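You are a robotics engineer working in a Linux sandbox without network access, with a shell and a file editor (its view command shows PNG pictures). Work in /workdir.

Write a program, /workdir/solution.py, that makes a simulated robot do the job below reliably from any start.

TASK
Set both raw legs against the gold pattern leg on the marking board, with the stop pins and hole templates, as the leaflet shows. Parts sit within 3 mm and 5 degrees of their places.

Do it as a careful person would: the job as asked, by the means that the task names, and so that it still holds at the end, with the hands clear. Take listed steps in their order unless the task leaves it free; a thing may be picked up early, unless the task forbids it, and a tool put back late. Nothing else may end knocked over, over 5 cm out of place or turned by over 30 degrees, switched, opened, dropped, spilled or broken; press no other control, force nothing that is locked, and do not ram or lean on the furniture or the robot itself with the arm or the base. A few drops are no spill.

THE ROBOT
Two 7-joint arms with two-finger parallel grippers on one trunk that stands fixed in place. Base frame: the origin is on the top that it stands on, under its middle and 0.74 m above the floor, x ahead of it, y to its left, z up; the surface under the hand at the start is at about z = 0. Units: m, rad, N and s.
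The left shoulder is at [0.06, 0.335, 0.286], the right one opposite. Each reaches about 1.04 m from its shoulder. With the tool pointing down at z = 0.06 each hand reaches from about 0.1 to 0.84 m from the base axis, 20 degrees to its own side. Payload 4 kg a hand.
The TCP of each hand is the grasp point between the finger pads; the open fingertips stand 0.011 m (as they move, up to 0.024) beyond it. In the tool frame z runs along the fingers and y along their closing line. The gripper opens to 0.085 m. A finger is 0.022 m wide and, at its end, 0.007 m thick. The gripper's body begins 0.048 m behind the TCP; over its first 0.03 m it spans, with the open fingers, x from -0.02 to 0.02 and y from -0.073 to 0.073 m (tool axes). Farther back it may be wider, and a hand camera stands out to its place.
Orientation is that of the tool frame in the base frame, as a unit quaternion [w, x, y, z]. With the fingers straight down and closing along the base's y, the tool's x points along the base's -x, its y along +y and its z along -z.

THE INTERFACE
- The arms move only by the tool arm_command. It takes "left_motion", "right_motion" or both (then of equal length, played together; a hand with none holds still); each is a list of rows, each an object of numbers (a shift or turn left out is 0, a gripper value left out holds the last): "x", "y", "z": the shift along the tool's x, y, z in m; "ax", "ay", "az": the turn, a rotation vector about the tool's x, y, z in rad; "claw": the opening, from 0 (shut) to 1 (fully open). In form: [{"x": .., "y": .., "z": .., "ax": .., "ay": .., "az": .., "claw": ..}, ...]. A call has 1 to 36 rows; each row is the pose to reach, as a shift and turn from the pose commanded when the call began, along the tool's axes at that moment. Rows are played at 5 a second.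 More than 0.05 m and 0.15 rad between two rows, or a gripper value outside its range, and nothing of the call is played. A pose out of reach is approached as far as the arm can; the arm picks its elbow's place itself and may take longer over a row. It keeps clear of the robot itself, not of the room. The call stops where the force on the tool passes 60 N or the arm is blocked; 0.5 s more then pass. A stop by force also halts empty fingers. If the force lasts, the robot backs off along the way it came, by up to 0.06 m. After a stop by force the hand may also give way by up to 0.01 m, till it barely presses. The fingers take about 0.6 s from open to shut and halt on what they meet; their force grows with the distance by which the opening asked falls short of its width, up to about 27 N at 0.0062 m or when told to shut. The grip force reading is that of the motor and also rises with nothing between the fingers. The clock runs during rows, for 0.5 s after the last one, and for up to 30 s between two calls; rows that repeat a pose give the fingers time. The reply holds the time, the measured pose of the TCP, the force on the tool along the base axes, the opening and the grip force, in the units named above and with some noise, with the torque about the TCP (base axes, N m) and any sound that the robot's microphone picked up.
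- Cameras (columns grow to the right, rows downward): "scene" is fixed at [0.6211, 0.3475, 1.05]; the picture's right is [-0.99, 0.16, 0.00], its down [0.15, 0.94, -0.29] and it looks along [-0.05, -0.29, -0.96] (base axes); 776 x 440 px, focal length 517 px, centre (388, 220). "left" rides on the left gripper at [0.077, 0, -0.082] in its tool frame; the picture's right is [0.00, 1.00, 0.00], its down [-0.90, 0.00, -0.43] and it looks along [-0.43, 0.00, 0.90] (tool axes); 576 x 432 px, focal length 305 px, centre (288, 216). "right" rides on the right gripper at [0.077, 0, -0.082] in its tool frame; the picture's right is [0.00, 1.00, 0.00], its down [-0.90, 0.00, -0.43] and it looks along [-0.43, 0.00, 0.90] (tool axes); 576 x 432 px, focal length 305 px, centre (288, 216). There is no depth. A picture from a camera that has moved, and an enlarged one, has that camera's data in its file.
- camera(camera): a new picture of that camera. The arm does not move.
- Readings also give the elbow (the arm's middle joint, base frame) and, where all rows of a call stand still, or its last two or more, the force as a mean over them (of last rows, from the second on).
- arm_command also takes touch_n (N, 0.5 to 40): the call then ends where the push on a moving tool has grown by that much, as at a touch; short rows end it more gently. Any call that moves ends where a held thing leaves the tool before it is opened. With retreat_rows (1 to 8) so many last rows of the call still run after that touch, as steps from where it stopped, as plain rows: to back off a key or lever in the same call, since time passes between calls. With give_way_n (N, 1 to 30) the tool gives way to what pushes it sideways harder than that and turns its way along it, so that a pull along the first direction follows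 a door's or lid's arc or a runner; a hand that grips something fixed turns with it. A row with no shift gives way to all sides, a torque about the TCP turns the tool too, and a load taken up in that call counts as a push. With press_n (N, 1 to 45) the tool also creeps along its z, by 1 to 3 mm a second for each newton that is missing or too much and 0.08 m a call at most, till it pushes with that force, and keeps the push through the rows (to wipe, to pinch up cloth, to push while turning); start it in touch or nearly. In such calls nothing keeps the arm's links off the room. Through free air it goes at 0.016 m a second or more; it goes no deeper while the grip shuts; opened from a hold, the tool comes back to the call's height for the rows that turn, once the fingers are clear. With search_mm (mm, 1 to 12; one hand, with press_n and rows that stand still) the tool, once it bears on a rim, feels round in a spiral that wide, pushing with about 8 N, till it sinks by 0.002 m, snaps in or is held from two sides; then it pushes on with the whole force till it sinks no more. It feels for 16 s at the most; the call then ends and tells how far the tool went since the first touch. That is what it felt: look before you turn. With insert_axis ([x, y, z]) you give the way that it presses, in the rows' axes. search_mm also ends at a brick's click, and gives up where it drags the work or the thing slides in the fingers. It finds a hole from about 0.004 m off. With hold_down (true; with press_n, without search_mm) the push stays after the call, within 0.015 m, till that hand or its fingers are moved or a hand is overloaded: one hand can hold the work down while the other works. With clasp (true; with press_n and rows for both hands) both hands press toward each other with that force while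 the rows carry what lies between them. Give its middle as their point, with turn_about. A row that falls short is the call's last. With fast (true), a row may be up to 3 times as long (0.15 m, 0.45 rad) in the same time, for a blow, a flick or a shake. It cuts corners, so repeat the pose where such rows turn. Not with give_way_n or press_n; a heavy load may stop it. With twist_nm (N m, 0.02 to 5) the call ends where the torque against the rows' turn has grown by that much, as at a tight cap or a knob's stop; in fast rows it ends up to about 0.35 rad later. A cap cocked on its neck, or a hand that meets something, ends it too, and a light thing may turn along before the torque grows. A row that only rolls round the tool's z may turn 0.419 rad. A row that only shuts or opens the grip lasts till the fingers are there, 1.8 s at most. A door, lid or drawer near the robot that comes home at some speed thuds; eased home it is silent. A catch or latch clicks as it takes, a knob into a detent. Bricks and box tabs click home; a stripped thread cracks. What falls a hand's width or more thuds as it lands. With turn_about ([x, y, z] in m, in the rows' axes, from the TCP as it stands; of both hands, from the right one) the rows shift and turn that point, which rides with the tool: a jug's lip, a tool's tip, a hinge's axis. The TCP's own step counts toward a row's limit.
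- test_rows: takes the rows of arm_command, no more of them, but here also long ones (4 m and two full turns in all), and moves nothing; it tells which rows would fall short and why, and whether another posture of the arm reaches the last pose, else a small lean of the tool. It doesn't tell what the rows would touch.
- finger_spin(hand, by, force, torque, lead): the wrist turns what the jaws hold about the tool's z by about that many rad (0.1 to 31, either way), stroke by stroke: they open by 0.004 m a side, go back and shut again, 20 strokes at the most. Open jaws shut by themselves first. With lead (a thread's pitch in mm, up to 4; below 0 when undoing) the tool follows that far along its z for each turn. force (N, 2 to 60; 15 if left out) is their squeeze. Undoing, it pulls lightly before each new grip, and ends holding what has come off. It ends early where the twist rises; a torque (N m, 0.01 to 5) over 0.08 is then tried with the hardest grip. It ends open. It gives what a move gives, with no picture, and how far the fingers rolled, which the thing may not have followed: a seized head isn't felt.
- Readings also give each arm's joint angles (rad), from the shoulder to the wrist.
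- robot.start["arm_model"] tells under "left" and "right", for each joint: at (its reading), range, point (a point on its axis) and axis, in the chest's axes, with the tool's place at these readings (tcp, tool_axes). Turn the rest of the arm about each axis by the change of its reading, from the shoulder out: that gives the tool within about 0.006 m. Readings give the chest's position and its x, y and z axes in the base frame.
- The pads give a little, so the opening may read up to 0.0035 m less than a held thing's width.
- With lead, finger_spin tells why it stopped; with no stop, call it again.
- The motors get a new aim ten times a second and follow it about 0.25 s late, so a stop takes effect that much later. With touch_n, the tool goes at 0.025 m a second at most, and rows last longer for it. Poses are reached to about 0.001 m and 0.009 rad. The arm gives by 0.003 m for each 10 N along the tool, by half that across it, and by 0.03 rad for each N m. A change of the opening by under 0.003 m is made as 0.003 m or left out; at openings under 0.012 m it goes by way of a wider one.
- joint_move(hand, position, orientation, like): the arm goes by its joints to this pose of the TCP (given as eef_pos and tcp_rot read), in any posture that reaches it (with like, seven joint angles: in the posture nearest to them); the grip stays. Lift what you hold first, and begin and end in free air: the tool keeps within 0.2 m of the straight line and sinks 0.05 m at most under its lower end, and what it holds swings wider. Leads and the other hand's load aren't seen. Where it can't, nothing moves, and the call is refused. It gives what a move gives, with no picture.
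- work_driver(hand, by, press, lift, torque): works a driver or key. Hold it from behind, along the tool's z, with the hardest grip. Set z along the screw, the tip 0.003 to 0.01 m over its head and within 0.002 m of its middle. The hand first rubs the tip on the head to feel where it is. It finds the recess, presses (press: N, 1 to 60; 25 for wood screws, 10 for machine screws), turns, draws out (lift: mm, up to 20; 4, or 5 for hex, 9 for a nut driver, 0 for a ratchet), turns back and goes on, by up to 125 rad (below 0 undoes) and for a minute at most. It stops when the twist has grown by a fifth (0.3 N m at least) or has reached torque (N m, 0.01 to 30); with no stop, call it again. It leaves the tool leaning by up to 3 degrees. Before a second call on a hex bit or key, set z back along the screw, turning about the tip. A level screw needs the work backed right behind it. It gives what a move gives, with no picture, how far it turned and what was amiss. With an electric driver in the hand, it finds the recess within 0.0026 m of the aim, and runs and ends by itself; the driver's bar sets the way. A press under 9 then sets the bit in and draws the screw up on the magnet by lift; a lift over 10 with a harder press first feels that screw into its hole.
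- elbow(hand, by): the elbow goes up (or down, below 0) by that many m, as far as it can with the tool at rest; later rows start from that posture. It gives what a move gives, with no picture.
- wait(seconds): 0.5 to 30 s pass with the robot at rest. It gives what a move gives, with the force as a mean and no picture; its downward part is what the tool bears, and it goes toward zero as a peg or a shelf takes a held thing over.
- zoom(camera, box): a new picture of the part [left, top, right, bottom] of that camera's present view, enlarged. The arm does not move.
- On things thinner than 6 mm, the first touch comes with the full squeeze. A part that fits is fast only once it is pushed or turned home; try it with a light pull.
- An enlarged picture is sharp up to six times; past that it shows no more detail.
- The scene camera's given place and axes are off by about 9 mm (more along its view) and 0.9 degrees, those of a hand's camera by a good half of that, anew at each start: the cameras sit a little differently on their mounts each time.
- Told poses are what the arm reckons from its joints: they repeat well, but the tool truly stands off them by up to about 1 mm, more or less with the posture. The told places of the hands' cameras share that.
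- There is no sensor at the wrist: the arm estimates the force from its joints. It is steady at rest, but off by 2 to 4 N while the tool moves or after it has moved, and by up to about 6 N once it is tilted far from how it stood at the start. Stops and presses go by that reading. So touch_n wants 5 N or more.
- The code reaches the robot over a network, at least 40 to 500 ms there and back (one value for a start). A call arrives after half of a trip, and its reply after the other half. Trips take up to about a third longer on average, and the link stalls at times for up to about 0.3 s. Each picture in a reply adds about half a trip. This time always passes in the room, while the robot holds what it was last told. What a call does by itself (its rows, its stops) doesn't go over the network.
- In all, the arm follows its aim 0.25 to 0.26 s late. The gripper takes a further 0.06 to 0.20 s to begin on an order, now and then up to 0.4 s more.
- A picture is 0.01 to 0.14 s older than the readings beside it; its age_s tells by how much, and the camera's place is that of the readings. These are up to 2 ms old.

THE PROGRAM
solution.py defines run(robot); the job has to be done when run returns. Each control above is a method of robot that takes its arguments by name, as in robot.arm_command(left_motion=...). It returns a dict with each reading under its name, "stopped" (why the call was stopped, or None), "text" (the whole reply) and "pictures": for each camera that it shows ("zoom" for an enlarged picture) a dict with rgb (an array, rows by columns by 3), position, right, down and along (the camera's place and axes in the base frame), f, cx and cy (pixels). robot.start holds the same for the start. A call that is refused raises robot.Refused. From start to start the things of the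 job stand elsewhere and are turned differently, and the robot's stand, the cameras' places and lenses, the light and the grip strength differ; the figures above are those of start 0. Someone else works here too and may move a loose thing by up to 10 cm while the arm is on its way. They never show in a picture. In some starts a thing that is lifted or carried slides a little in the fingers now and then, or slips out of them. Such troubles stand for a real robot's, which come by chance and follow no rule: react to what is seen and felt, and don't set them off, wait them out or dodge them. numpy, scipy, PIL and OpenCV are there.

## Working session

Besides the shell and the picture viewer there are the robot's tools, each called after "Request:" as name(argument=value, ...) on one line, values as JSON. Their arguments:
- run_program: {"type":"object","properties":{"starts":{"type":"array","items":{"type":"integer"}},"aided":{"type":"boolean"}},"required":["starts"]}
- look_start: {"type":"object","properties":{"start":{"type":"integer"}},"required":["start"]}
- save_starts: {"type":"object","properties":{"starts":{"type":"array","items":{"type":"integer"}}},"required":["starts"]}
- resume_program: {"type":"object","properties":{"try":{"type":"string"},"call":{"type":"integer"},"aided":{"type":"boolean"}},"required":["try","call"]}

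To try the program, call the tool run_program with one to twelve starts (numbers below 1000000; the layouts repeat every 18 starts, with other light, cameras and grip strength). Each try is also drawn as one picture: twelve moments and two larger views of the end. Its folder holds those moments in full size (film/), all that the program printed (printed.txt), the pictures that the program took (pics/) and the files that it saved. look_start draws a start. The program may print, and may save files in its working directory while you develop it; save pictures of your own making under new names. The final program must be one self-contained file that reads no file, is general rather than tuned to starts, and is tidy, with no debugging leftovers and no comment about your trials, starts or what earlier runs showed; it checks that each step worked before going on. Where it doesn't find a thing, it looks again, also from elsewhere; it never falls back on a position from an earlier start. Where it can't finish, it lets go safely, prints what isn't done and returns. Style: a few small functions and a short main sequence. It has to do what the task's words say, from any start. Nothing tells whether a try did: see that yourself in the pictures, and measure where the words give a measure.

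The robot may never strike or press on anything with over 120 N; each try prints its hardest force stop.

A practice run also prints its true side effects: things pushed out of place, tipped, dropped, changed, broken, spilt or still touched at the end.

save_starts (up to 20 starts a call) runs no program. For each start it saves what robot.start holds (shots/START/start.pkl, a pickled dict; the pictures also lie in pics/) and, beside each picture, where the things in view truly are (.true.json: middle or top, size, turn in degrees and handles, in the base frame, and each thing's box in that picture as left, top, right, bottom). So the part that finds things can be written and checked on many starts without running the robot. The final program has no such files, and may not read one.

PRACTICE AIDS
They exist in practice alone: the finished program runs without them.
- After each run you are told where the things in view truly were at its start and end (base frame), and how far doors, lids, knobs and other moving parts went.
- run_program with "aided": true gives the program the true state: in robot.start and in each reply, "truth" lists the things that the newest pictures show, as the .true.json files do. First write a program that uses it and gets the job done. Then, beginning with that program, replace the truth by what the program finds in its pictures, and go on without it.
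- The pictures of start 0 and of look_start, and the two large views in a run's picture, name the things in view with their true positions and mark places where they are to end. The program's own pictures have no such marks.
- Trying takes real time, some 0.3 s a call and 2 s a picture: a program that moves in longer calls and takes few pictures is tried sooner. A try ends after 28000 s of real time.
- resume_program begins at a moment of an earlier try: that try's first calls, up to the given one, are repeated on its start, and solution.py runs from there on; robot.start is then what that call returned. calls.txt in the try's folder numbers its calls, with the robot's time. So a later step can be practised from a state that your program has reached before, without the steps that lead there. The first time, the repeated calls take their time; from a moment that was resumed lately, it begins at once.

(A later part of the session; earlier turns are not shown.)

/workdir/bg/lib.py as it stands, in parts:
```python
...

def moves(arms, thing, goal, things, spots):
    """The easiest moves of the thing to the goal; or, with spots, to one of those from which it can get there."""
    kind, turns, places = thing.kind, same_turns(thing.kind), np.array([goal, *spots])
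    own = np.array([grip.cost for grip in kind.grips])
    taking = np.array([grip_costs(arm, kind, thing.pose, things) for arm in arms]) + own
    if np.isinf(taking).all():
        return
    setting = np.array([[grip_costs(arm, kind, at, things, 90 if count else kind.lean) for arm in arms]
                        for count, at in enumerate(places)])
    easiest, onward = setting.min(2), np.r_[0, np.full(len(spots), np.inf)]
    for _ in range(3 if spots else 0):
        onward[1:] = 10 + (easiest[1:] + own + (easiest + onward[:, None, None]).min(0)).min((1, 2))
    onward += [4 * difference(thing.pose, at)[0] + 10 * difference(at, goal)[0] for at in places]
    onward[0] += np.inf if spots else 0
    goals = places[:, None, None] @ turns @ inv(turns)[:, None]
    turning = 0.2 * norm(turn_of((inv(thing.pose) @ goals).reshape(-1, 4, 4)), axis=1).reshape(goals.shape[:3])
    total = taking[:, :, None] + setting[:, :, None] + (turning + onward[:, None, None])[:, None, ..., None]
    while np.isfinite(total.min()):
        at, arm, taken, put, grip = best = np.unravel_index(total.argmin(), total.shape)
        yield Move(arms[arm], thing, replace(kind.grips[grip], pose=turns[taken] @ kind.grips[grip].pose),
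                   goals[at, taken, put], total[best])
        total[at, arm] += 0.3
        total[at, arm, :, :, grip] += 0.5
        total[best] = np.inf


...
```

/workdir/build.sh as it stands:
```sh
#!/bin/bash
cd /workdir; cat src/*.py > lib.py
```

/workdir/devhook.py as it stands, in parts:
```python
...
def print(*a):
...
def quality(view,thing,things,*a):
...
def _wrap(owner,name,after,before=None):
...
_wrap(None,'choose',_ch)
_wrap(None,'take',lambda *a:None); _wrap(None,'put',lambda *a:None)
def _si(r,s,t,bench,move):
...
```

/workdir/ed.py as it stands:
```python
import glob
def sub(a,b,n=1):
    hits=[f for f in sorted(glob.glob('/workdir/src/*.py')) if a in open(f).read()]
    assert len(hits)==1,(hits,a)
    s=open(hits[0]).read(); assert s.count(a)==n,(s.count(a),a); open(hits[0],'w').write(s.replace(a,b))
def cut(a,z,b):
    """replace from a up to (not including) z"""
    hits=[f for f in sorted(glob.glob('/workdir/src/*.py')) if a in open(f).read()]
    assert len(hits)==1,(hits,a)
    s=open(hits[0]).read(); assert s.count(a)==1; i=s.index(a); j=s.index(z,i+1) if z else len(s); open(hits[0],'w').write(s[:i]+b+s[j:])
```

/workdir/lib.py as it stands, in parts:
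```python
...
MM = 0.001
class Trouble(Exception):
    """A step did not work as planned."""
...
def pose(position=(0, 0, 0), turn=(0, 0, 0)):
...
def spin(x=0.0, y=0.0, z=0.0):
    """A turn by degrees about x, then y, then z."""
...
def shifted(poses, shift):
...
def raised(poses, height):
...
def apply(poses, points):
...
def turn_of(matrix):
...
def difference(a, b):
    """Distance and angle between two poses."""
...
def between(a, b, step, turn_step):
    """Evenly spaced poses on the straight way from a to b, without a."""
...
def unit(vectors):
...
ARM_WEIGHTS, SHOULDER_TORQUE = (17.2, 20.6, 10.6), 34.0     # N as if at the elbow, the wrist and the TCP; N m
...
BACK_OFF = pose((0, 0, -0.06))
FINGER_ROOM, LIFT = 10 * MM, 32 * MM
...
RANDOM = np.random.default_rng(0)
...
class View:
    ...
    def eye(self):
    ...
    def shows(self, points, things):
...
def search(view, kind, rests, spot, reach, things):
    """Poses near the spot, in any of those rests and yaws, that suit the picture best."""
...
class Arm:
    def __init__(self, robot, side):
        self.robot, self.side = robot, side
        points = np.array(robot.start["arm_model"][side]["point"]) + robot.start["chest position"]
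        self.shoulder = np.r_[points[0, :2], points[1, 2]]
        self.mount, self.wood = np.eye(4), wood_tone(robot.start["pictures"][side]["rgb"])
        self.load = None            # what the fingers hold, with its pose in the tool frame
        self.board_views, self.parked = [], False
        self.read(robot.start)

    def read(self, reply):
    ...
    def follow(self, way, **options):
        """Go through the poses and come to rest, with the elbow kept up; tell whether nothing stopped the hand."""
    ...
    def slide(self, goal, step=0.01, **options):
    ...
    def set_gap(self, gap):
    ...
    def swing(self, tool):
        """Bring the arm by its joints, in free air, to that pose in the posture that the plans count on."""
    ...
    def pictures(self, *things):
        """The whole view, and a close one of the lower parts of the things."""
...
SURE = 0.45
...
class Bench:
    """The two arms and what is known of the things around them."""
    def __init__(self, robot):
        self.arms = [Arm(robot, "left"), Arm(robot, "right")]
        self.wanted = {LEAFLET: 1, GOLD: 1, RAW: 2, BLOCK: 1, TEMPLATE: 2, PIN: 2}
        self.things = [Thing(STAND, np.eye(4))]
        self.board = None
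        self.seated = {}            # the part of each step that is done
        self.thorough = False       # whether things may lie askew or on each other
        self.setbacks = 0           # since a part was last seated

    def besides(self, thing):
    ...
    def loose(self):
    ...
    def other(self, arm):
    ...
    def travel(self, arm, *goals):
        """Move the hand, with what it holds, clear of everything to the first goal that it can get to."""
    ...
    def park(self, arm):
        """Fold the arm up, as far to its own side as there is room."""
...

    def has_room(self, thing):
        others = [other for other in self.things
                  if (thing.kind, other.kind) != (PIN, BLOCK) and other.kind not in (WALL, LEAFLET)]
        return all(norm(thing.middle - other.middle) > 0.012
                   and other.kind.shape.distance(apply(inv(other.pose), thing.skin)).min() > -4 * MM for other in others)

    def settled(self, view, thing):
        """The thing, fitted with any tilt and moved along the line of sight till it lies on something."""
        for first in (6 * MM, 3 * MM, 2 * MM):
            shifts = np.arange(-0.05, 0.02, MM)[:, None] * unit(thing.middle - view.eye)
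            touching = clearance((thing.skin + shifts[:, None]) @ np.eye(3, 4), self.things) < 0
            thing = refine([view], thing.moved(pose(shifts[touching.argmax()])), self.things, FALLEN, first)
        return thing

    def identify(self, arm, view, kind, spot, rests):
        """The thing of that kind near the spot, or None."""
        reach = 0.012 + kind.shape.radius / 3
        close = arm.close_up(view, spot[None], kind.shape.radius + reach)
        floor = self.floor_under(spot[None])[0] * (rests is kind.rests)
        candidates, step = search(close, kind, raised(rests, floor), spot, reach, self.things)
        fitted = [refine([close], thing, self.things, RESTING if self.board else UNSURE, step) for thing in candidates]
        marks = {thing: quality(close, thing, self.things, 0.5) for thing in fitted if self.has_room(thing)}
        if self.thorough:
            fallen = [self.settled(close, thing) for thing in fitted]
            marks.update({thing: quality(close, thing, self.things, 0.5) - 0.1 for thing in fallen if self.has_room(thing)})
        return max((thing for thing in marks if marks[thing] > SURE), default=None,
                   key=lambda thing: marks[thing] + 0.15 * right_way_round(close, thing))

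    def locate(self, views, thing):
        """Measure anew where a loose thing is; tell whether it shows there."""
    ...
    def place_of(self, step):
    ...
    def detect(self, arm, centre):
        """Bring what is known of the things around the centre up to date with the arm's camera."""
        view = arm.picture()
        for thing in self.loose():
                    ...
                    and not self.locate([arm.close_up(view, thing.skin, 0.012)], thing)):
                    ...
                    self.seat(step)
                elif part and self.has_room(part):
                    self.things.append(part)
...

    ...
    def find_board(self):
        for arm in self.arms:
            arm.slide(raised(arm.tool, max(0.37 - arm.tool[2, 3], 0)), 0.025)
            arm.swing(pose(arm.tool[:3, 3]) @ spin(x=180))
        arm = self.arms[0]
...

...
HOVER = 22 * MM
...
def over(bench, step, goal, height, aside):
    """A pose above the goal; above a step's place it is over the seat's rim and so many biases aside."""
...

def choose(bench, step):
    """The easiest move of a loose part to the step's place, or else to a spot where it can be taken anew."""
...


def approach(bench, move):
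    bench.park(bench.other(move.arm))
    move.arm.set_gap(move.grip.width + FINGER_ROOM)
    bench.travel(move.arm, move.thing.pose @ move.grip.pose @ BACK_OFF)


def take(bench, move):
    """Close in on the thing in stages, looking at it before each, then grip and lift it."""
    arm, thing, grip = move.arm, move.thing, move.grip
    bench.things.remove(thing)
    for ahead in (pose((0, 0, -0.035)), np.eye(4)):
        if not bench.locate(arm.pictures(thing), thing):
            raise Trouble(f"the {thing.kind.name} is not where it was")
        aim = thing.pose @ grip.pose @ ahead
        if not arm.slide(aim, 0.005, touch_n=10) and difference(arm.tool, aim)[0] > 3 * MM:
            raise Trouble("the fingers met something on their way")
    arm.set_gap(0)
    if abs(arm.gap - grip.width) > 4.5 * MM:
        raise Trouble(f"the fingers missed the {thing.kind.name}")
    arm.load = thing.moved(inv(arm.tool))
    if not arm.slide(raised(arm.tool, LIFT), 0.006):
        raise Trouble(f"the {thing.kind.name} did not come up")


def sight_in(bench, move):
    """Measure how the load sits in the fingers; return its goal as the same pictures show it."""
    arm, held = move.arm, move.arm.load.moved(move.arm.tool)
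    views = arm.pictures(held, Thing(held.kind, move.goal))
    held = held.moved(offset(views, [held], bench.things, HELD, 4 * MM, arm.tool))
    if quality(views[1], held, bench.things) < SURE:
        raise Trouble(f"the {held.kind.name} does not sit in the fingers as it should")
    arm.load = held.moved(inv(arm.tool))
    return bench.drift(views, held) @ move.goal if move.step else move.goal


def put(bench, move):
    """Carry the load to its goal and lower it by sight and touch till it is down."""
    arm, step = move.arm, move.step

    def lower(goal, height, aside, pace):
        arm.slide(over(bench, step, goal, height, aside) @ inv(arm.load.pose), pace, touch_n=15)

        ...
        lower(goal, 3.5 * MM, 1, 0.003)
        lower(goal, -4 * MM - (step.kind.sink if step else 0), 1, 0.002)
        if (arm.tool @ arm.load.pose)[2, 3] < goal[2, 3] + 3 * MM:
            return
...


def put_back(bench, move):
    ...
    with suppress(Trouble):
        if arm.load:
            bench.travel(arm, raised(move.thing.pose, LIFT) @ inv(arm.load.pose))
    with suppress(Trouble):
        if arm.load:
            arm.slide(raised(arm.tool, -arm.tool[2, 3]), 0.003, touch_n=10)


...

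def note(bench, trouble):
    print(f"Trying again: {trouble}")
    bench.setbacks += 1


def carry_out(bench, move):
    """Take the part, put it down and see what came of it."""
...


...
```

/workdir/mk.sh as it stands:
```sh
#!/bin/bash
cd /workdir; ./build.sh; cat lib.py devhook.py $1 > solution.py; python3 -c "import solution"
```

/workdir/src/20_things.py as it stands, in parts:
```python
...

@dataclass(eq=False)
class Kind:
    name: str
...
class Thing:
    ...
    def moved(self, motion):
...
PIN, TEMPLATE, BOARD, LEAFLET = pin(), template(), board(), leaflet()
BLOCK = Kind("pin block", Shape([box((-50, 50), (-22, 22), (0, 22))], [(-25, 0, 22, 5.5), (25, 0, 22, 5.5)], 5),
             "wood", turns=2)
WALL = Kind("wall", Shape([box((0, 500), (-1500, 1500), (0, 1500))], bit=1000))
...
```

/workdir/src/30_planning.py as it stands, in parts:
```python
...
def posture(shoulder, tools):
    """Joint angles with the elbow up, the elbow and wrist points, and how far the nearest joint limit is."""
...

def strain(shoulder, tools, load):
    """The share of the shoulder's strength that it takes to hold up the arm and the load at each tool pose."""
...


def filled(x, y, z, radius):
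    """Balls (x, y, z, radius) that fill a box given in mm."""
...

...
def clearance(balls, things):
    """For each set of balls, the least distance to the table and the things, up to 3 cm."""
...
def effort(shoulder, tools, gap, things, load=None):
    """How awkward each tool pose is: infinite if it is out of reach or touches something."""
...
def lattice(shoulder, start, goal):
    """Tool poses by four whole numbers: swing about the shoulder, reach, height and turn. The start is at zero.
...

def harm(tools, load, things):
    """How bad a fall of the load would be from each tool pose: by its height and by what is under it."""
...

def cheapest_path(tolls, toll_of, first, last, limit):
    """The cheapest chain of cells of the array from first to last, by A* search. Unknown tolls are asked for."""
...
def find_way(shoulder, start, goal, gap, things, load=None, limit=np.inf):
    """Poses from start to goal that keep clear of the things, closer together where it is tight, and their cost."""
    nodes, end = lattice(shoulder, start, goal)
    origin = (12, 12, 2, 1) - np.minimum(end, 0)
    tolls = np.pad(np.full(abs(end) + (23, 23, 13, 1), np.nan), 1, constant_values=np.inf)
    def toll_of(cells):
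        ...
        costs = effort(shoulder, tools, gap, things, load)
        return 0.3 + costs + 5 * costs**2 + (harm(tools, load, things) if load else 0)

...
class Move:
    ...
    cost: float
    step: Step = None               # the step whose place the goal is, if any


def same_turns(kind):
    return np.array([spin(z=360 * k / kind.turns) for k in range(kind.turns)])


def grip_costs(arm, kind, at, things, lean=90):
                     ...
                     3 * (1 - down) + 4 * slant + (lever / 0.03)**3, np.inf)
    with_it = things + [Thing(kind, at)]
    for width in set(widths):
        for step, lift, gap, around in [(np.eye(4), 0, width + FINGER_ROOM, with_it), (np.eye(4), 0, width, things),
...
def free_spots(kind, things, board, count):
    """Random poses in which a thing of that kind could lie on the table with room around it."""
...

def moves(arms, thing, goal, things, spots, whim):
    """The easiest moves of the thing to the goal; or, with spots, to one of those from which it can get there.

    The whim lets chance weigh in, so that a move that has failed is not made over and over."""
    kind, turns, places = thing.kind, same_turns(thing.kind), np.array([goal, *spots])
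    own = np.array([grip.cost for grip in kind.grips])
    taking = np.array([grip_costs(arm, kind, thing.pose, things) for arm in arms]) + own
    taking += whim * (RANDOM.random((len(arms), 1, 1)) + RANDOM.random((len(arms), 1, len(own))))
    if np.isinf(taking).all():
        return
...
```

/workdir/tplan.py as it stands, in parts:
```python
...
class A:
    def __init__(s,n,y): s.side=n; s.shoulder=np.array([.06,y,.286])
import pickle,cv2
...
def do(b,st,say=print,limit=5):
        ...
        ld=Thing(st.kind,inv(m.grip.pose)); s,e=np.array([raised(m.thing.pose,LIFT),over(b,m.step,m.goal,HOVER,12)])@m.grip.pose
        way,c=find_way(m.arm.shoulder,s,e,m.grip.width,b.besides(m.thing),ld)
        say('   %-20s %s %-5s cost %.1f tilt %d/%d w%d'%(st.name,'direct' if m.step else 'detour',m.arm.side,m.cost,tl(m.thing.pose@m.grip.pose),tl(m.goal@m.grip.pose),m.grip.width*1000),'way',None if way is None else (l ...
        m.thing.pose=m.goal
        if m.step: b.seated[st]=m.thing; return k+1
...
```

```bash
cd /workdir && python3 - <<'E'
from ed import *
cut('def strain(shoulder','def filled(','''def strain(shoulder, tools, weight):
    """The share of the shoulder's strength that it takes to hold up the arm and that weight at each tool pose."""
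    _, elbow, wrist, _ = posture(shoulder, tools)
    levers = np.array([elbow, wrist, tools[:, :3, 3]]) - shoulder
    return norm(levers.T[:2] @ np.add(ARM_WEIGHTS, (0, 0, weight)), axis=0) / SHOULDER_TORQUE


''')
cut('def harm(tools','def cheapest_path','''def carrying(shoulder, tools, load, things):
    """How bad a fall of the load would be from each tool pose; infinite where the arm cannot hold it up."""
    height = apply(tools, load.skin)[..., 2].min(1)
    ground = apply(tools, load.middle) * (1, 1, 0) @ np.eye(3, 4) + (0, 0, 0.06, 0.03)
    harm = 15 * height + 30 * (0.03 - clearance(ground, things))
    return np.where(strain(shoulder, tools, load.kind.weight) < 1, harm, np.inf)


''')
sub('''(harm(tools, load, things) if load else 0)''','''(carrying(shoulder, tools, load, things) if load else 0)''')
sub('''    nodes, end = lattice(shoulder, start, goal)
''','''    if load:                        # a fallen leg may reach under the leaflet
        skin = load.moved(start).skin @ np.eye(3, 4)
        things = [thing for thing in things if thing.kind is not LEAFLET or clearance(skin, [thing]) > 0]
    nodes, end = lattice(shoulder, start, goal)
''')
sub('''@dataclass
class Move:''','''def lift_off(shoulder, tool, gap, things, load):
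    """The tool pose at which the load can be lifted: this one, or one to which it can be drawn over the table."""
    inward = unit((shoulder - tool[:3, 3]) * (1, 1, 0))
    for distance, heading in product(np.arange(0, 0.25, 0.02), (0, 20, -20, 40, -40, 60, -60)):
        goal = shifted(tool, apply(spin(z=heading), distance * inward)[0])
        way = raised(between(tool, goal, 0.01, 1), 4 * MM)
        if (strain(shoulder, raised(goal[None], LIFT), load.kind.weight) < 0.99
                and (not distance or np.isfinite(effort(shoulder, way, gap, things, load)).all())):
            return goal
    raise Trouble(f"the {load.kind.name} stands too far out")


@dataclass
class Move:''')
sub('''    with_it = things + [Thing(kind, at)]
''','''    costs += 60 * (strain(arm.shoulder, tools.reshape(-1, 4, 4), kind.weight).reshape(costs.shape) - 0.96).clip(0)
    costs += sum(3 * np.exp(-(((tools - tried) * (2, 2, 2, 15))**2).sum((2, 3))) for tried in arm.tried)
    with_it = things + [Thing(kind, at)]
''')
sub('''def moves(arms, thing, goal, things, spots, whim):
    """The easiest moves of the thing to the goal; or, with spots, to one of those from which it can get there.

    The whim lets chance weigh in, so that a move that has failed is not made over and over."""
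''','''def moves(arms, thing, goal, things, spots):
    """The easiest moves of the thing to the goal; or, with spots, to one of those from which it can get there."""
''')
sub('''    taking += whim * (RANDOM.random((len(arms), 1, 1)) + RANDOM.random((len(arms), 1, len(own))))
''','')
sub('''        self.board_views, self.parked = [], False
''','''        self.tried = []             # the tool poses of its grips since a part was last seated; others are preferred
        self.board_views, self.parked = [], False
''')
sub('''        self.setbacks = 0           # since a part was last seated
''','')
sub('''        self.setbacks = 0
''','''        for arm in self.arms:
            arm.tried.clear()
''')
cut('    def has_room(self, thing):','    def settled(','''    def has_room(self, view, thing):
        """Whether the thing is neither inside a known one nor just the picture of one of its kind over again."""
        others = [other for other in self.things
                  if (thing.kind, other.kind) != (PIN, BLOCK) and other.kind not in (WALL, LEAFLET)]
        behind = view.eye + 1.5 * (apply(thing.pose, thing.kind.shape.inner) - view.eye)
        own = view.shows(behind, [other for other in others if other.kind is thing.kind]).sum()
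        return own > 0.4 * view.shows(behind, []).sum() and all(
            norm(thing.middle - other.middle) > 0.012
            and other.kind.shape.distance(apply(inv(other.pose), thing.skin)).min() > -4 * MM for other in others)

''')
sub('''        marks = {thing: quality(close, thing, self.things, 0.5) for thing in fitted if self.has_room(thing)}
        if self.thorough:
            fallen = [self.settled(close, thing) for thing in fitted]
            marks.update({thing: quality(close, thing, self.things, 0.5) - 0.1 for thing in fallen if self.has_room(thing)})
        return max((thing for thing in marks if marks[thing] > SURE), default=None,
''','''        fallen = [self.settled(close, thing) for thing in fitted if self.thorough]
        marks = {thing: quality(close, thing, self.things, 0.5) - 0.1 * (thing in fallen) for thing in fitted + fallen}
        return max((thing for thing in marks if marks[thing] > SURE and self.has_room(close, thing)), default=None,
''')
sub('elif part and self.has_room(part):','elif part and self.has_room(view, part):')
cut('def choose(bench, step):','def approach(','''def way_cost(bench, move, limit):
    """What it costs to carry the thing as the move says; infinite if there is no way within the limit."""
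    shoulder, things, load = move.arm.shoulder, bench.besides(move.thing), Thing(move.thing.kind, inv(move.grip.pose))
    with suppress(Trouble):
        start = raised(lift_off(shoulder, move.tool, move.grip.width, things, load), LIFT)
        end = over(bench, move.step, move.goal, HOVER, 12) @ move.grip.pose
        return find_way(shoulder, start, end, move.grip.width, things, load, 15 * limit)[1] / 15
    return np.inf


def choose(bench, step):
    """The easiest move of a loose part to the step's place, or else to a spot where it can be taken anew."""
    goal, parts = bench.place_of(step).pose, [thing for thing in bench.loose() if thing.kind is step.kind]
    for aim, count in [(step, 0), (None, 60), (None, 200)]:
        spots, best, least = free_spots(step.kind, bench.things, bench.board, count), None, np.inf
        options = [replace(move, step=aim) for part in parts
                   for move in islice(moves(bench.arms, part, goal, bench.besides(part), spots), 8)]
        for move in sorted(options, key=lambda move: move.cost):
            cost = move.cost + way_cost(bench, move, least - move.cost)
            if cost < least:
                best, least = move, cost
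        if best:
            return best
    bench.things = [thing for thing in bench.things if thing not in parts]
    raise Trouble(f"no {step.kind.name} can be brought to its place")


''')
sub('''    step: Step = None               # the step whose place the goal is, if any
''','''    step: Step = None               # the step whose place the goal is, if any

    @property
    def tool(self):
        return self.thing.pose @ self.grip.pose
''')
cut('def approach(bench, move):','def sight_in(','''def approach(bench, move):
    move.arm.tried.append(move.tool)
    bench.park(bench.other(move.arm))
    move.arm.set_gap(move.grip.width + FINGER_ROOM)
    bench.travel(move.arm, move.tool @ BACK_OFF)


def take(bench, move):
    """Close in on the thing in stages, looking at it before each, and grip it."""
    arm, thing = move.arm, move.thing
    bench.things.remove(thing)
    for ahead in (pose((0, 0, -0.035)), np.eye(4)):
        if not bench.locate(arm.pictures(thing), thing):
            raise Trouble(f"the {thing.kind.name} is not where it was")
        arm.slide(move.tool @ ahead, 0.005, touch_n=10)
        if difference(arm.tool, move.tool @ ahead)[0] > 3.5 * MM:
            raise Trouble(f"the fingers did not get to the {thing.kind.name}")
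    arm.set_gap(0)
    if abs(arm.gap - move.grip.width) > 4.5 * MM:
        raise Trouble(f"the fingers missed the {thing.kind.name}")
    arm.load = thing.moved(inv(arm.tool))


def lift(bench, move):
    """Take up the load's weight, draw it in if it stands too far out for the arm's strength, and raise it."""
    arm = move.arm
    start = lift_off(arm.shoulder, arm.tool, arm.gap, bench.things, arm.load)
    move.thing.pose = start @ arm.load.pose
    corners = [arm.tool, raised(arm.tool, 8 * MM), raised(start, 8 * MM), raised(start, LIFT)]
    if not arm.follow(np.vstack([between(a, b, 0.006, 0.05) for a, b in pairwise(corners)])):
        raise Trouble(f"the {move.thing.kind.name} did not come up")


''')
sub('''        if (arm.tool @ arm.load.pose)[2, 3] < goal[2, 3] + 3 * MM:''','''        if (arm.tool @ arm.load.pose)[2, 3] < goal[2, 3] + 3 * MM + sink / 5:''')
sub('''        lower(goal, -4 * MM - (step.kind.sink if step else 0), 1, 0.002)''','''        lower(goal, -4 * MM - sink, 1, 0.002)''')
sub('''    arm, step = move.arm, move.step

    def lower(''','''    arm, step = move.arm, move.step
    sink = step.kind.sink if step else 0

    def lower(''')
sub('''        if arm.load:
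            bench.travel(arm, raised(move.thing.pose, LIFT)''','''        if arm.load:
            arm.set_gap(0)
            bench.travel(arm, raised(move.thing.pose, LIFT)''')
sub('''            arm.slide(raised(arm.tool, -arm.tool[2, 3]), 0.003, touch_n=10)''','''            arm.slide(raised(arm.tool, -arm.load.moved(arm.tool).skin[:, 2].min() - 0.012), 0.003, touch_n=10)''')
cut('def note(bench, trouble):','def carry_out(','')
sub('note(bench, trouble)','print(f"Trying again: {trouble}")',2)
sub('''        take(bench, move)
''','''        take(bench, move)
        lift(bench, move)
''')
E
sed -i 's/def __init__(s,n,y): s.side=n;/def __init__(s,n,y): s.tried=[]; s.side=n;/' tplan.py
python3 - <<'E'
s=open('/workdir/tplan.py').read()
s=s.replace("""        way,c=find_way(""","""        lo=lift_off(m.arm.shoulder,m.tool,m.grip.width,b.besides(m.thing),ld); s=raised(lo,LIFT); drag=difference(lo,m.tool)[0]
        way,c=find_way(""").replace("""'t %.1f'%t)
        m.thing""","""'t %.1f'%t,'DRAG %d'%(drag*1000) if drag else '')
        m.thing""")
open('/workdir/tplan.py','w').write(s)
s=open('/workdir/devhook.py').read()
s=s.replace("_wrap(None,'take',lambda *a:None);","_wrap(None,'take',lambda *a:None); _wrap(None,'lift',lambda r,s,t,b,m: print('    lifted',(m.arm.tool[:3,3]*1000).round(1),'drag %.0f'%(1000*norm((m.thing.middle-s))),'F',m.arm.last[m.arm.side+'_force']),lambda b,m:m.thing.middle);")
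open('/workdir/devhook.py','w').write(s)
E
./mk.sh none.py; export OMP_NUM_THREADS=1; (python3 tplan.py 0 1 2 3 4 5 6 7 8 > v/t1.txt & python3 tplan.py 9 10 11 12 13 14 15 16 17 > v/t2.txt; wait); cat v/t1.txt v/t2.txt
```

```text
== layout 0 [0.556 0.005]
   gold pattern leg     direct left  cost 3.7 tilt 0/0 w16 way (12, 47, 19) t 0.1 
   left raw leg         detour right cost 29.9 tilt 60/60 w16 way (19, 51, 22) t 0.8 DRAG 19
   left raw leg         direct left  cost 6.5 tilt 0/0 w16 way (34, 47, 38) t 0.4 
   far raw leg          detour left  cost 38.1 tilt 60/60 w16 way (31, 71, 68) t 1.3 DRAG 200
   far raw leg          direct right cost 5.2 tilt 15/15 w16 way (9, 47, 19) t 0.1 
   left stop pin        direct left  cost 3.5 tilt 0/0 w16 way (18, 63, 33) t 0.6 
   far stop pin         direct right cost 3.9 tilt 15/15 w16 way (22, 62, 42) t 0.7 
   near hole template   direct right cost 4.0 tilt 0/0 w42 way (14, 53, 17) t 0.1 
   right hole template  direct right cost 4.6 tilt 15/15 w42 way (21, 53, 34) t 0.2 
== layout 1 [0.337 0.018]
   gold pattern leg     direct right cost 3.6 tilt 0/0 w16 way (14, 47, 24) t 0.1 
   left raw leg         direct right cost 5.6 tilt 15/15 w16 way (18, 47, 31) t 0.2 
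   far raw leg          direct left  cost 6.0 tilt 15/15 w16 way (24, 47, 42) t 0.3 
   left stop pin        direct left  cost 3.9 tilt 15/15 w16 way (28, 62, 50) t 1.0 
   far stop pin         direct left  cost 4.2 tilt 15/15 w16 way (25, 58, 44) t 0.5 
   near hole template   direct right cost 5.5 tilt 15/15 w42 way (39, 53, 65) t 2.6 
   right hole template  direct right cost 5.5 tilt 15/15 w42 way (26, 53, 49) t 0.5 
== layout 2 [ 0.313 -0.171]
   gold pattern leg     direct right cost 4.1 tilt 15/15 w16 way (16, 47, 30) t 0.2 
   left raw leg         direct left  cost 5.5 tilt 15/15 w16 way (25, 47, 30) t 0.3 
   far raw leg          direct right cost 6.8 tilt 15/15 w16 way (29, 47, 40) t 0.2 
   left stop pin        direct right cost 4.3 tilt 15/15 w16 way (32, 38, 54) t 0.7 
   far stop pin         direct left  cost 5.3 tilt 30/30 w16 way (20, 62, 32) t 0.5 
   near hole template   detour right cost 20.4 tilt 15/15 w18 way (12, 31, 9) t 0.9 
   near hole template   direct left  cost 5.3 tilt 30/30 w42 way (29, 54, 52) t 0.4 
== layout 3 [ 0.354 -0.114]
   gold pattern leg     direct right cost 4.2 tilt 0/0 w16 way (20, 47, 32) t 0.1 
   left raw leg         direct right cost 5.3 tilt 15/15 w16 way (12, 47, 23) t 0.1 
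   left stop pin        direct left  cost 3.4 tilt 0/0 w16 way (18, 59, 38) t 0.6 
   far stop pin         direct left  cost 4.3 tilt 30/30 w16 way (21, 37, 29) t 0.3 
   near hole template   direct right cost 6.5 tilt 15/15 w42 way (51, 53, 109) t 1.6 
   right hole template  direct right cost 7.1 tilt 45/45 w42 way (20, 54, 53) t 0.2 
== layout 4 [ 0.346 -0.158]
   gold pattern leg     direct right cost 4.3 tilt 0/0 w16 way (21, 47, 35) t 0.1 
   left raw leg         direct left  cost 5.7 tilt 15/15 w16 way (26, 47, 35) t 0.3 
   far raw leg          direct left  cost 6.3 tilt 15/15 w16 way (24, 47, 39) t 0.3 
   left stop pin        direct left  cost 3.7 tilt 15/15 w16 way (20, 37, 37) t 0.5 
   far stop pin         direct left  cost 3.8 tilt 15/15 w16 way (20, 62, 36) t 0.3 
   near hole template   detour right cost 20.2 tilt 15/15 w42 way (18, 31, 14) t 6.2 
   near hole template   direct left  cost 5.6 tilt 30/30 w42 way (30, 54, 47) t 1.9 
   right hole template  detour right cost 21.4 tilt 30/30 w42 way (22, 31, 26) t 0.8 
   right hole template  direct right cost 4.8 tilt 0/0 w42 way (16, 53, 42) t 0.2 
== layout 5 [ 0.508 -0.043]
   gold pattern leg     direct left  cost 4.0 tilt 0/0 w16 way (24, 47, 27) t 0.1 
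   left raw leg         direct left  cost 9.3 tilt 15/15 w16 way (16, 46, 25) t 0.1 
   far raw leg          detour right cost 34.6 tilt 45/45 w16 way (41, 32, 36) t 1.3 DRAG 39
   far raw leg          direct left  cost 6.6 tilt 0/0 w16 way (25, 72, 50) t 1.0 
   left stop pin        direct right cost 3.4 tilt 0/0 w16 way (14, 63, 26) t 0.5 
   far stop pin         direct right cost 4.0 tilt 15/15 w16 way (28, 37, 43) t 0.7 
   near hole template   direct right cost 4.6 tilt 0/0 w42 way (22, 53, 31) t 0.2 
   right hole template  direct right cost 10.4 tilt 0/0 w42 way (28, 53, 56) t 0.6 
== layout 6 [ 0.292 -0.148]
   gold pattern leg     direct right cost 4.7 tilt 0/0 w16 way (32, 47, 45) t 0.2 
   left raw leg         direct left  cost 5.3 tilt 15/15 w16 way (15, 47, 23) t 0.5 
   far raw leg          direct right cost 6.1 tilt 15/15 w16 way (22, 47, 32) t 0.2 
   left stop pin        direct left  cost 4.9 tilt 30/30 w16 way (29, 40, 42) t 0.7 
   far stop pin         direct left  cost 4.6 tilt 30/30 w16 way (21, 62, 37) t 0.5 
   near hole template   detour right cost 21.4 tilt 0/0 w42 way (56, 31, 64) t 1.7 
   near hole template   direct left  cost 4.7 tilt 15/15 w42 way (32, 53, 37) t 0.4 
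   right hole template  detour right cost 22.3 tilt 30/30 w42 way (14, 31, 14) t 0.8 
   right hole template  direct right cost 5.4 tilt 0/0 w42 way (33, 54, 66) t 0.8 
== layout 7 [ 0.303 -0.028]
   gold pattern leg     direct right cost 4.2 tilt 0/0 w16 way (29, 47, 40) t 0.3 
   left raw leg         direct right cost 5.5 tilt 15/15 w16 way (21, 47, 31) t 0.3 
   far raw leg          direct left  cost 7.1 tilt 0/0 w16 way (31, 46, 39) t 0.3 
   left stop pin        direct left  cost 3.6 tilt 15/15 w16 way (20, 62, 38) t 0.6 
   far stop pin         direct left  cost 4.2 tilt 15/15 w16 way (21, 62, 41) t 0.4 
   near hole template   direct right cost 6.0 tilt 15/15 w42 way (55, 53, 82) t 1.4 
   right hole template  detour right cost 22.0 tilt 30/30 w18 way (14, 31, 25) t 0.8 
   right hole template  direct right cost 5.2 tilt 0/0 w42 way (22, 53, 52) t 0.2 
== layout 8 [ 0.346 -0.043]
   gold pattern leg     direct right cost 4.2 tilt 0/0 w16 way (20, 47, 34) t 0.1 
   left raw leg         direct right cost 5.5 tilt 15/15 w16 way (24, 47, 31) t 0.3 
   far raw leg          direct left  cost 6.6 tilt 15/15 w16 way (25, 47, 41) t 0.1 
   left stop pin        direct left  cost 3.7 tilt 15/15 w16 way (17, 60, 33) t 0.6 
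   far stop pin         direct left  cost 3.3 tilt 0/0 w16 way (14, 63, 27) t 0.3 
   near hole template   direct left  cost 4.6 tilt 0/0 w42 way (39, 54, 47) t 0.3 
   right hole template  direct right cost 7.5 tilt 45/45 w42 way (26, 54, 54) t 0.2 
== layout 9 [0.35  0.011]
   gold pattern leg     direct right cost 3.7 tilt 0/0 w16 way (14, 47, 25) t 0.1 
   left raw leg         direct left  cost 6.1 tilt 15/15 w16 way (33, 47, 42) t 1.1 
   far raw leg          direct left  cost 5.9 tilt 15/15 w16 way (20, 47, 37) t 0.2 
   left stop pin        direct left  cost 3.9 tilt 15/15 w16 way (27, 62, 46) t 0.8 
   far stop pin         detour left  cost 27.9 tilt 0/0 w56 way (12, 57, 13) t 3.5 
   far stop pin         direct right cost 9.2 tilt 30/60 w16 way (24, 62, 38) t 0.4 
   near hole template   direct right cost 5.2 tilt 0/0 w42 way (36, 53, 64) t 1.4 
   right hole template  direct left  cost 6.3 tilt 30/30 w42 way (29, 54, 34) t 0.1 
== layout 10 [0.317 0.101]
   gold pattern leg     direct right cost 3.8 tilt 0/0 w16 way (14, 47, 22) t 0.1 
   left raw leg         direct left  cost 5.7 tilt 0/0 w16 way (16, 47, 34) t 0.3 
   far raw leg          direct left  cost 8.1 tilt 0/0 w16 way (41, 46, 59) t 0.5 
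   left stop pin        direct left  cost 4.1 tilt 15/15 w16 way (20, 62, 46) t 1.0 
   far stop pin         direct left  cost 4.2 tilt 15/15 w16 way (36, 38, 48) t 0.5 
   near hole template   direct left  cost 5.1 tilt 0/0 w42 way (25, 53, 49) t 2.0 
   right hole template  direct left  cost 5.2 tilt 15/15 w42 way (35, 53, 37) t 0.2 
== layout 11 [ 0.283 -0.24 ]
   gold pattern leg     direct right cost 4.3 tilt 15/15 w16 way (17, 46, 34) t 0.1 
   left raw leg         direct left  cost 6.3 tilt 0/0 w16 way (33, 47, 35) t 0.9 
   far raw leg          direct right cost 7.2 tilt 15/15 w16 way (35, 47, 48) t 0.4 
   left stop pin        direct left  cost 4.5 tilt 30/30 w16 way (20, 37, 37) t 0.6 
   far stop pin         direct right cost 6.6 tilt 30/30 w16 way (25, 62, 57) t 0.5 
   near hole template   NONE t 6
== layout 12 [0.351 0.016]
   gold pattern leg     direct left  cost 3.7 tilt 0/0 w16 way (12, 47, 20) t 0.1 
   left raw leg         direct left  cost 5.7 tilt 15/15 w16 way (36, 47, 42) t 0.7 
   far raw leg          direct left  cost 7.2 tilt 15/15 w16 way (30, 47, 48) t 0.2 
   left stop pin        direct right cost 3.8 tilt 15/15 w16 way (16, 62, 33) t 1.0 
   far stop pin         direct left  cost 3.8 tilt 0/0 w16 way (24, 63, 42) t 0.6 
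   near hole template   direct right cost 5.2 tilt 0/0 w42 way (27, 53, 67) t 0.6 
   right hole template  detour left  cost 23.5 tilt 30/30 w42 way (16, 56, 20) t 0.9 
   right hole template  direct left  cost 3.4 tilt 0/0 w42 way (13, 53, 21) t 0.1 
== layout 13 [ 0.339 -0.198]
   gold pattern leg     direct right cost 4.4 tilt 0/0 w16 way (28, 47, 41) t 0.2 
   left raw leg         direct right cost 5.4 tilt 15/15 w16 way (18, 47, 29) t 0.2 
   far raw leg          direct right cost 5.6 tilt 15/15 w16 way (14, 47, 30) t 0.1 
   left stop pin        direct left  cost 3.8 tilt 15/15 w16 way (24, 37, 39) t 0.6 
   far stop pin         direct right cost 3.7 tilt 15/15 w16 way (17, 62, 34) t 0.4 
   near hole template   detour right cost 20.2 tilt 0/0 w42 way (33, 30, 39) t 1.7 
   near hole template   direct left  cost 4.3 tilt 0/0 w42 way (41, 53, 44) t 0.5 
   right hole template  detour right cost 19.1 tilt 15/15 w42 way (13, 30, 15) t 0.8 
   right hole template  direct right cost 4.8 tilt 0/0 w42 way (32, 53, 48) t 1.1 
== layout 14 [ 0.371 -0.134]
   gold pattern leg     direct right cost 3.8 tilt 0/0 w16 way (18, 47, 30) t 0.1 
   left raw leg         direct left  cost 5.5 tilt 15/15 w16 way (21, 46, 27) t 0.4 
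   far raw leg          direct left  cost 6.5 tilt 15/15 w16 way (28, 47, 46) t 0.4 
   left stop pin        direct left  cost 3.7 tilt 15/15 w16 way (26, 37, 40) t 0.5 
   far stop pin         direct left  cost 5.3 tilt 30/30 w16 way (24, 64, 37) t 0.3 
   near hole template   detour left  cost 18.8 tilt 15/15 w18 way (17, 52, 25) t 6.4 
   near hole template   direct left  cost 4.1 tilt 0/0 w42 way (42, 53, 36) t 0.4 
   right hole template  direct right cost 5.7 tilt 0/0 w42 way (37, 54, 57) t 0.4 
== layout 15 [ 0.344 -0.243]
   gold pattern leg     direct right cost 4.0 tilt 15/15 w16 way (20, 47, 32) t 0.1 
   left raw leg         direct left  cost 5.2 tilt 15/15 w16 way (11, 47, 20) t 0.2 
   far raw leg          direct right cost 6.8 tilt 15/15 w16 way (32, 47, 44) t 0.4 
   left stop pin        direct left  cost 4.5 tilt 30/30 w16 way (23, 62, 41) t 0.4 
   far stop pin         NONE t 0
   near hole template   detour right cost 20.4 tilt 0/0 w42 way (42, 53, 60) t 1.8 
   near hole template   direct left  cost 4.4 tilt 0/0 w42 way (30, 53, 36) t 0.3 
   right hole template  direct right cost 5.2 tilt 0/0 w42 way (31, 53, 52) t 0.6 
== layout 16 [ 0.34  -0.073]
   gold pattern leg     direct right cost 3.9 tilt 0/0 w16 way (17, 46, 31) t 0.1 
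   left raw leg         direct left  cost 5.5 tilt 15/15 w16 way (33, 47, 37) t 0.3 
   far raw leg          direct right cost 7.2 tilt 15/15 w16 way (34, 47, 43) t 0.9 
   left stop pin        direct left  cost 3.8 tilt 15/15 w16 way (18, 62, 37) t 0.4 
   far stop pin         direct left  cost 10.4 tilt 15/75 w16 way (25, 60, 48) t 1.5 
   near hole template   direct right cost 5.7 tilt 0/0 w42 way (52, 53, 77) t 1.7 
   right hole template  direct right cost 5.4 tilt 15/15 w42 way (34, 53, 54) t 0.9 
== layout 17 [ 0.362 -0.195]
   gold pattern leg     direct right cost 4.2 tilt 0/0 w16 way (22, 47, 36) t 0.2 
   left raw leg         direct right cost 5.3 tilt 15/15 w16 way (23, 47, 30) t 0.2 
   far raw leg          direct left  cost 6.9 tilt 0/0 w16 way (22, 46, 34) t 0.2 
   left stop pin        direct right cost 3.7 tilt 15/15 w16 way (23, 37, 41) t 0.4 
   far stop pin         direct right cost 8.8 tilt 45/45 w16 way (33, 37, 55) t 0.5 
   near hole template   detour right cost 21.0 tilt 0/0 w42 way (14, 31, 9) t 6.7 
   near hole template   detour right cost 20.7 tilt 0/0 w42 way (44, 48, 50) t 6.7 
   near hole template   direct left  cost 4.3 tilt 0/0 w42 way (45, 53, 44) t 0.6 
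   right hole template  direct right cost 5.7 tilt 15/15 w42 way (34, 53, 55) t 0.3 
```

```bash
cd /workdir && cat > exp.py <<'E'

import re,pickle
def run(robot):
    np.set_printoptions(precision=3,suppress=True,linewidth=250)
    b=Bench(robot); out=[]
    for arm in b.arms:
        arm.slide(raised(arm.tool, max(0.4 - arm.tool[2, 3], 0)), 0.025); arm.swing(pose(arm.tool[:3, 3]) @ spin(x=180))
    C=np.array([.06,-.33,0])
    for arm,azs in [(b.arms[0],(0,60)),(b.arms[1],(0,-70,70))]:
        b.park(b.other(arm))
        for az in azs:
          for gap in (0.052,0.026):
            arm.set_gap(gap)
            d=np.array([np.cos(np.radians(az)),np.sin(np.radians(az)),0])
            for yaw in (0,90,180,270):
                R0=spin(z=az+yaw)@spin(x=180)
                hover=shifted(R0,C+0.27*d+(0,0,0.32))
                if posture(arm.shoulder,hover[None])[3][0]<0 or not arm.swing(hover): continue
                for z in (0.03,0.17):
                  for lean in (0,15,30,45):
                    R=pose(turn=np.cross((0,0,1),d)*np.radians(lean))@R0
                    T=np.array([shifted(R,C+(0.25-0.006*k)*d+(0,0,z)) for k in range(36)])
                    steps=inv(arm.tool)@T
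                    rows=[dict(zip(("x","y","z","ax","ay","az"),map(float,np.r_[s[:3,3],turn_of(s)]))) for s in steps]
                    t=robot.test_rows(**{arm.side+'_motion':rows})['text']
                    m=re.search(r'\(row (\d+): (.*?); short by ([\d.]+) m',t)
                    if m: out.append((arm.side,az,gap,yaw,z,lean,T[int(m[1])-1],int(m[1]),m[2],float(m[3])))
                    print(arm.side,az,gap,yaw,z,lean,(250-6*(int(m[1])-1),m[2],m[3]) if m else t[:100])
    pickle.dump(out,open('out.pk','wb'))
E
./build.sh; cat lib.py exp.py > solution.py
```

```text
(no output)
```

Request:
run_program(starts=[12], aided=true)

```text
start 12: the program ran to its end; ended at 316 s after 262 calls; force stops 0; side effects: none; picture: runs/025_start12/film.png
truly, at the start (base frame, m): gold pattern leg middle [0.418, -0.201, 0.089], turned -141.0 degrees; raw leg middle [0.481, 0.199, 0.089], turned -111.0 degrees; stop pin middle [0.188, -0.077, 0.028], turned 83.0 degrees; hole template middle [0.131, -0.29, 0.011], turned 10.0 degrees; raw leg middle [0.306, 0.43, 0.089], turned 14.0 degrees; stop pin middle [0.122, -0.169, 0.028], turned -2.0 degrees; hole template middle [0.361, -0.357, 0.011], turned 124.0 degrees; leaflet middle [0.659, 0.03, 0.133], turned -90.0 degrees; pin block middle [0.28, -0.23, 0.011], turned -90.0 degrees
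truly, at the end (base frame, m): gold pattern leg middle [0.418, -0.201, 0.089], turned -141.0 degrees; raw leg middle [0.481, 0.199, 0.089], turned -111.0 degrees; stop pin middle [0.188, -0.077, 0.028], turned 83.0 degrees; hole template middle [0.131, -0.29, 0.011], turned 10.0 degrees; raw leg middle [0.306, 0.43, 0.089], turned 14.0 degrees; stop pin middle [0.122, -0.169, 0.028], turned -2.0 degrees; hole template middle [0.361, -0.357, 0.011], turned 124.0 degrees; pin block middle [0.28, -0.23, 0.011], turned -90.0 degrees
nd (1 is at the shoulder)', '0.004')
right 70 0.052 270 0.03 30 (88, "the arm would meet the robot's body", '0.006')
right 70 0.052 270 0.03 45 (88, "the arm would meet the robot's body", '0.003')
right 70 0.052 270 0.17 0 (136, 'joint 4 at its end (1 is at the shoulder)', '0.004')
right 70 0.052 270 0.17 15 (94, "the arm would meet the robot's body", '0.008')
right 70 0.052 270 0.17 30 (88, "the arm would meet the robot's body", '0.006')
right 70 0.052 270 0.17 45 (82, "the arm would meet the robot's body", '0.009')
right 70 0.026 0 0.03 0 (232, 'joint 4 at its end (1 is at the shoulder)', '0.005')
right 70 0.026 0 0.03 15 (154, 'joint 4 at its end (1 is at the shoulder)', '0.004')
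right 70 0.026 0 0.03 30 (82, 'joint 4 at its end (1 is at the shoulder)', '0.005')
right 70 0.026 0 0.03 45 (64, "the arm would meet the robot's body", '0.004')
right 70 0.026 0 0.17 0 (124, 'joint 4 at its end (1 is at the shoulder)', '0.008')
right 70 0.026 0 0.17 15 (76, "the arm would meet the robot's body", '0.008')
right 70 0.026 0 0.17 30 (70, "the arm would meet the robot's body", '0.005')
right 70 0.026 0 0.17 45 (70, "the arm would meet the robot's body", '0.008')
right 70 0.026 90 0.03 0 (220, 'joint 4, 7 at its end (1 is at the shoulder)', '0.008')
right 70 0.026 90 0.03 15 (154, 'joint 4 at its end (1 is at the shoulder)', '0.004')
right 70 0.026 90 0.03 30 (82, 'joint 4 at its end (1 is at the shoulder)', '0.005')
right 70 0.026 90 0.03 45 (76, "the arm would meet the robot's body", '0.008')
right 70 0.026 90 0.17 0 (136, 'joint 4 at its end (1 is at the shoulder)', '0.004')
right 70 0.026 90 0.17 15 (94, "the arm would meet the robot's body", '0.005')
right 70 0.026 90 0.17 30 (76, "the arm would meet the robot's body", '0.008')
right 70 0.026 90 0.17 45 (76, "the arm would meet the robot's body", '0.008')
right 70 0.026 270 0.03 0 (220, 'joint 4, 7 at its end (1 is at the shoulder)', '0.008')
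right 70 0.026 270 0.03 15 (154, 'joint 4 at its end (1 is at the shoulder)', '0.004')
right 70 0.026 270 0.03 30 (82, 'joint 4 at its end (1 is at the shoulder)', '0.005')
right 70 0.026 270 0.03 45 (76, "the arm would meet the robot's body", '0.008')
right 70 0.026 270 0.17 0 (136, 'joint 4 at its end (1 is at the shoulder)', '0.004')
right 70 0.026 270 0.17 15 (94, "the arm would meet the robot's body", '0.005')
right 70 0.026 270 0.17 30 (76, "the arm would meet the robot's body", '0.008')
right 70 0.026 270 0.17 45 (76, "the arm would meet the robot's body", '0.008')
```

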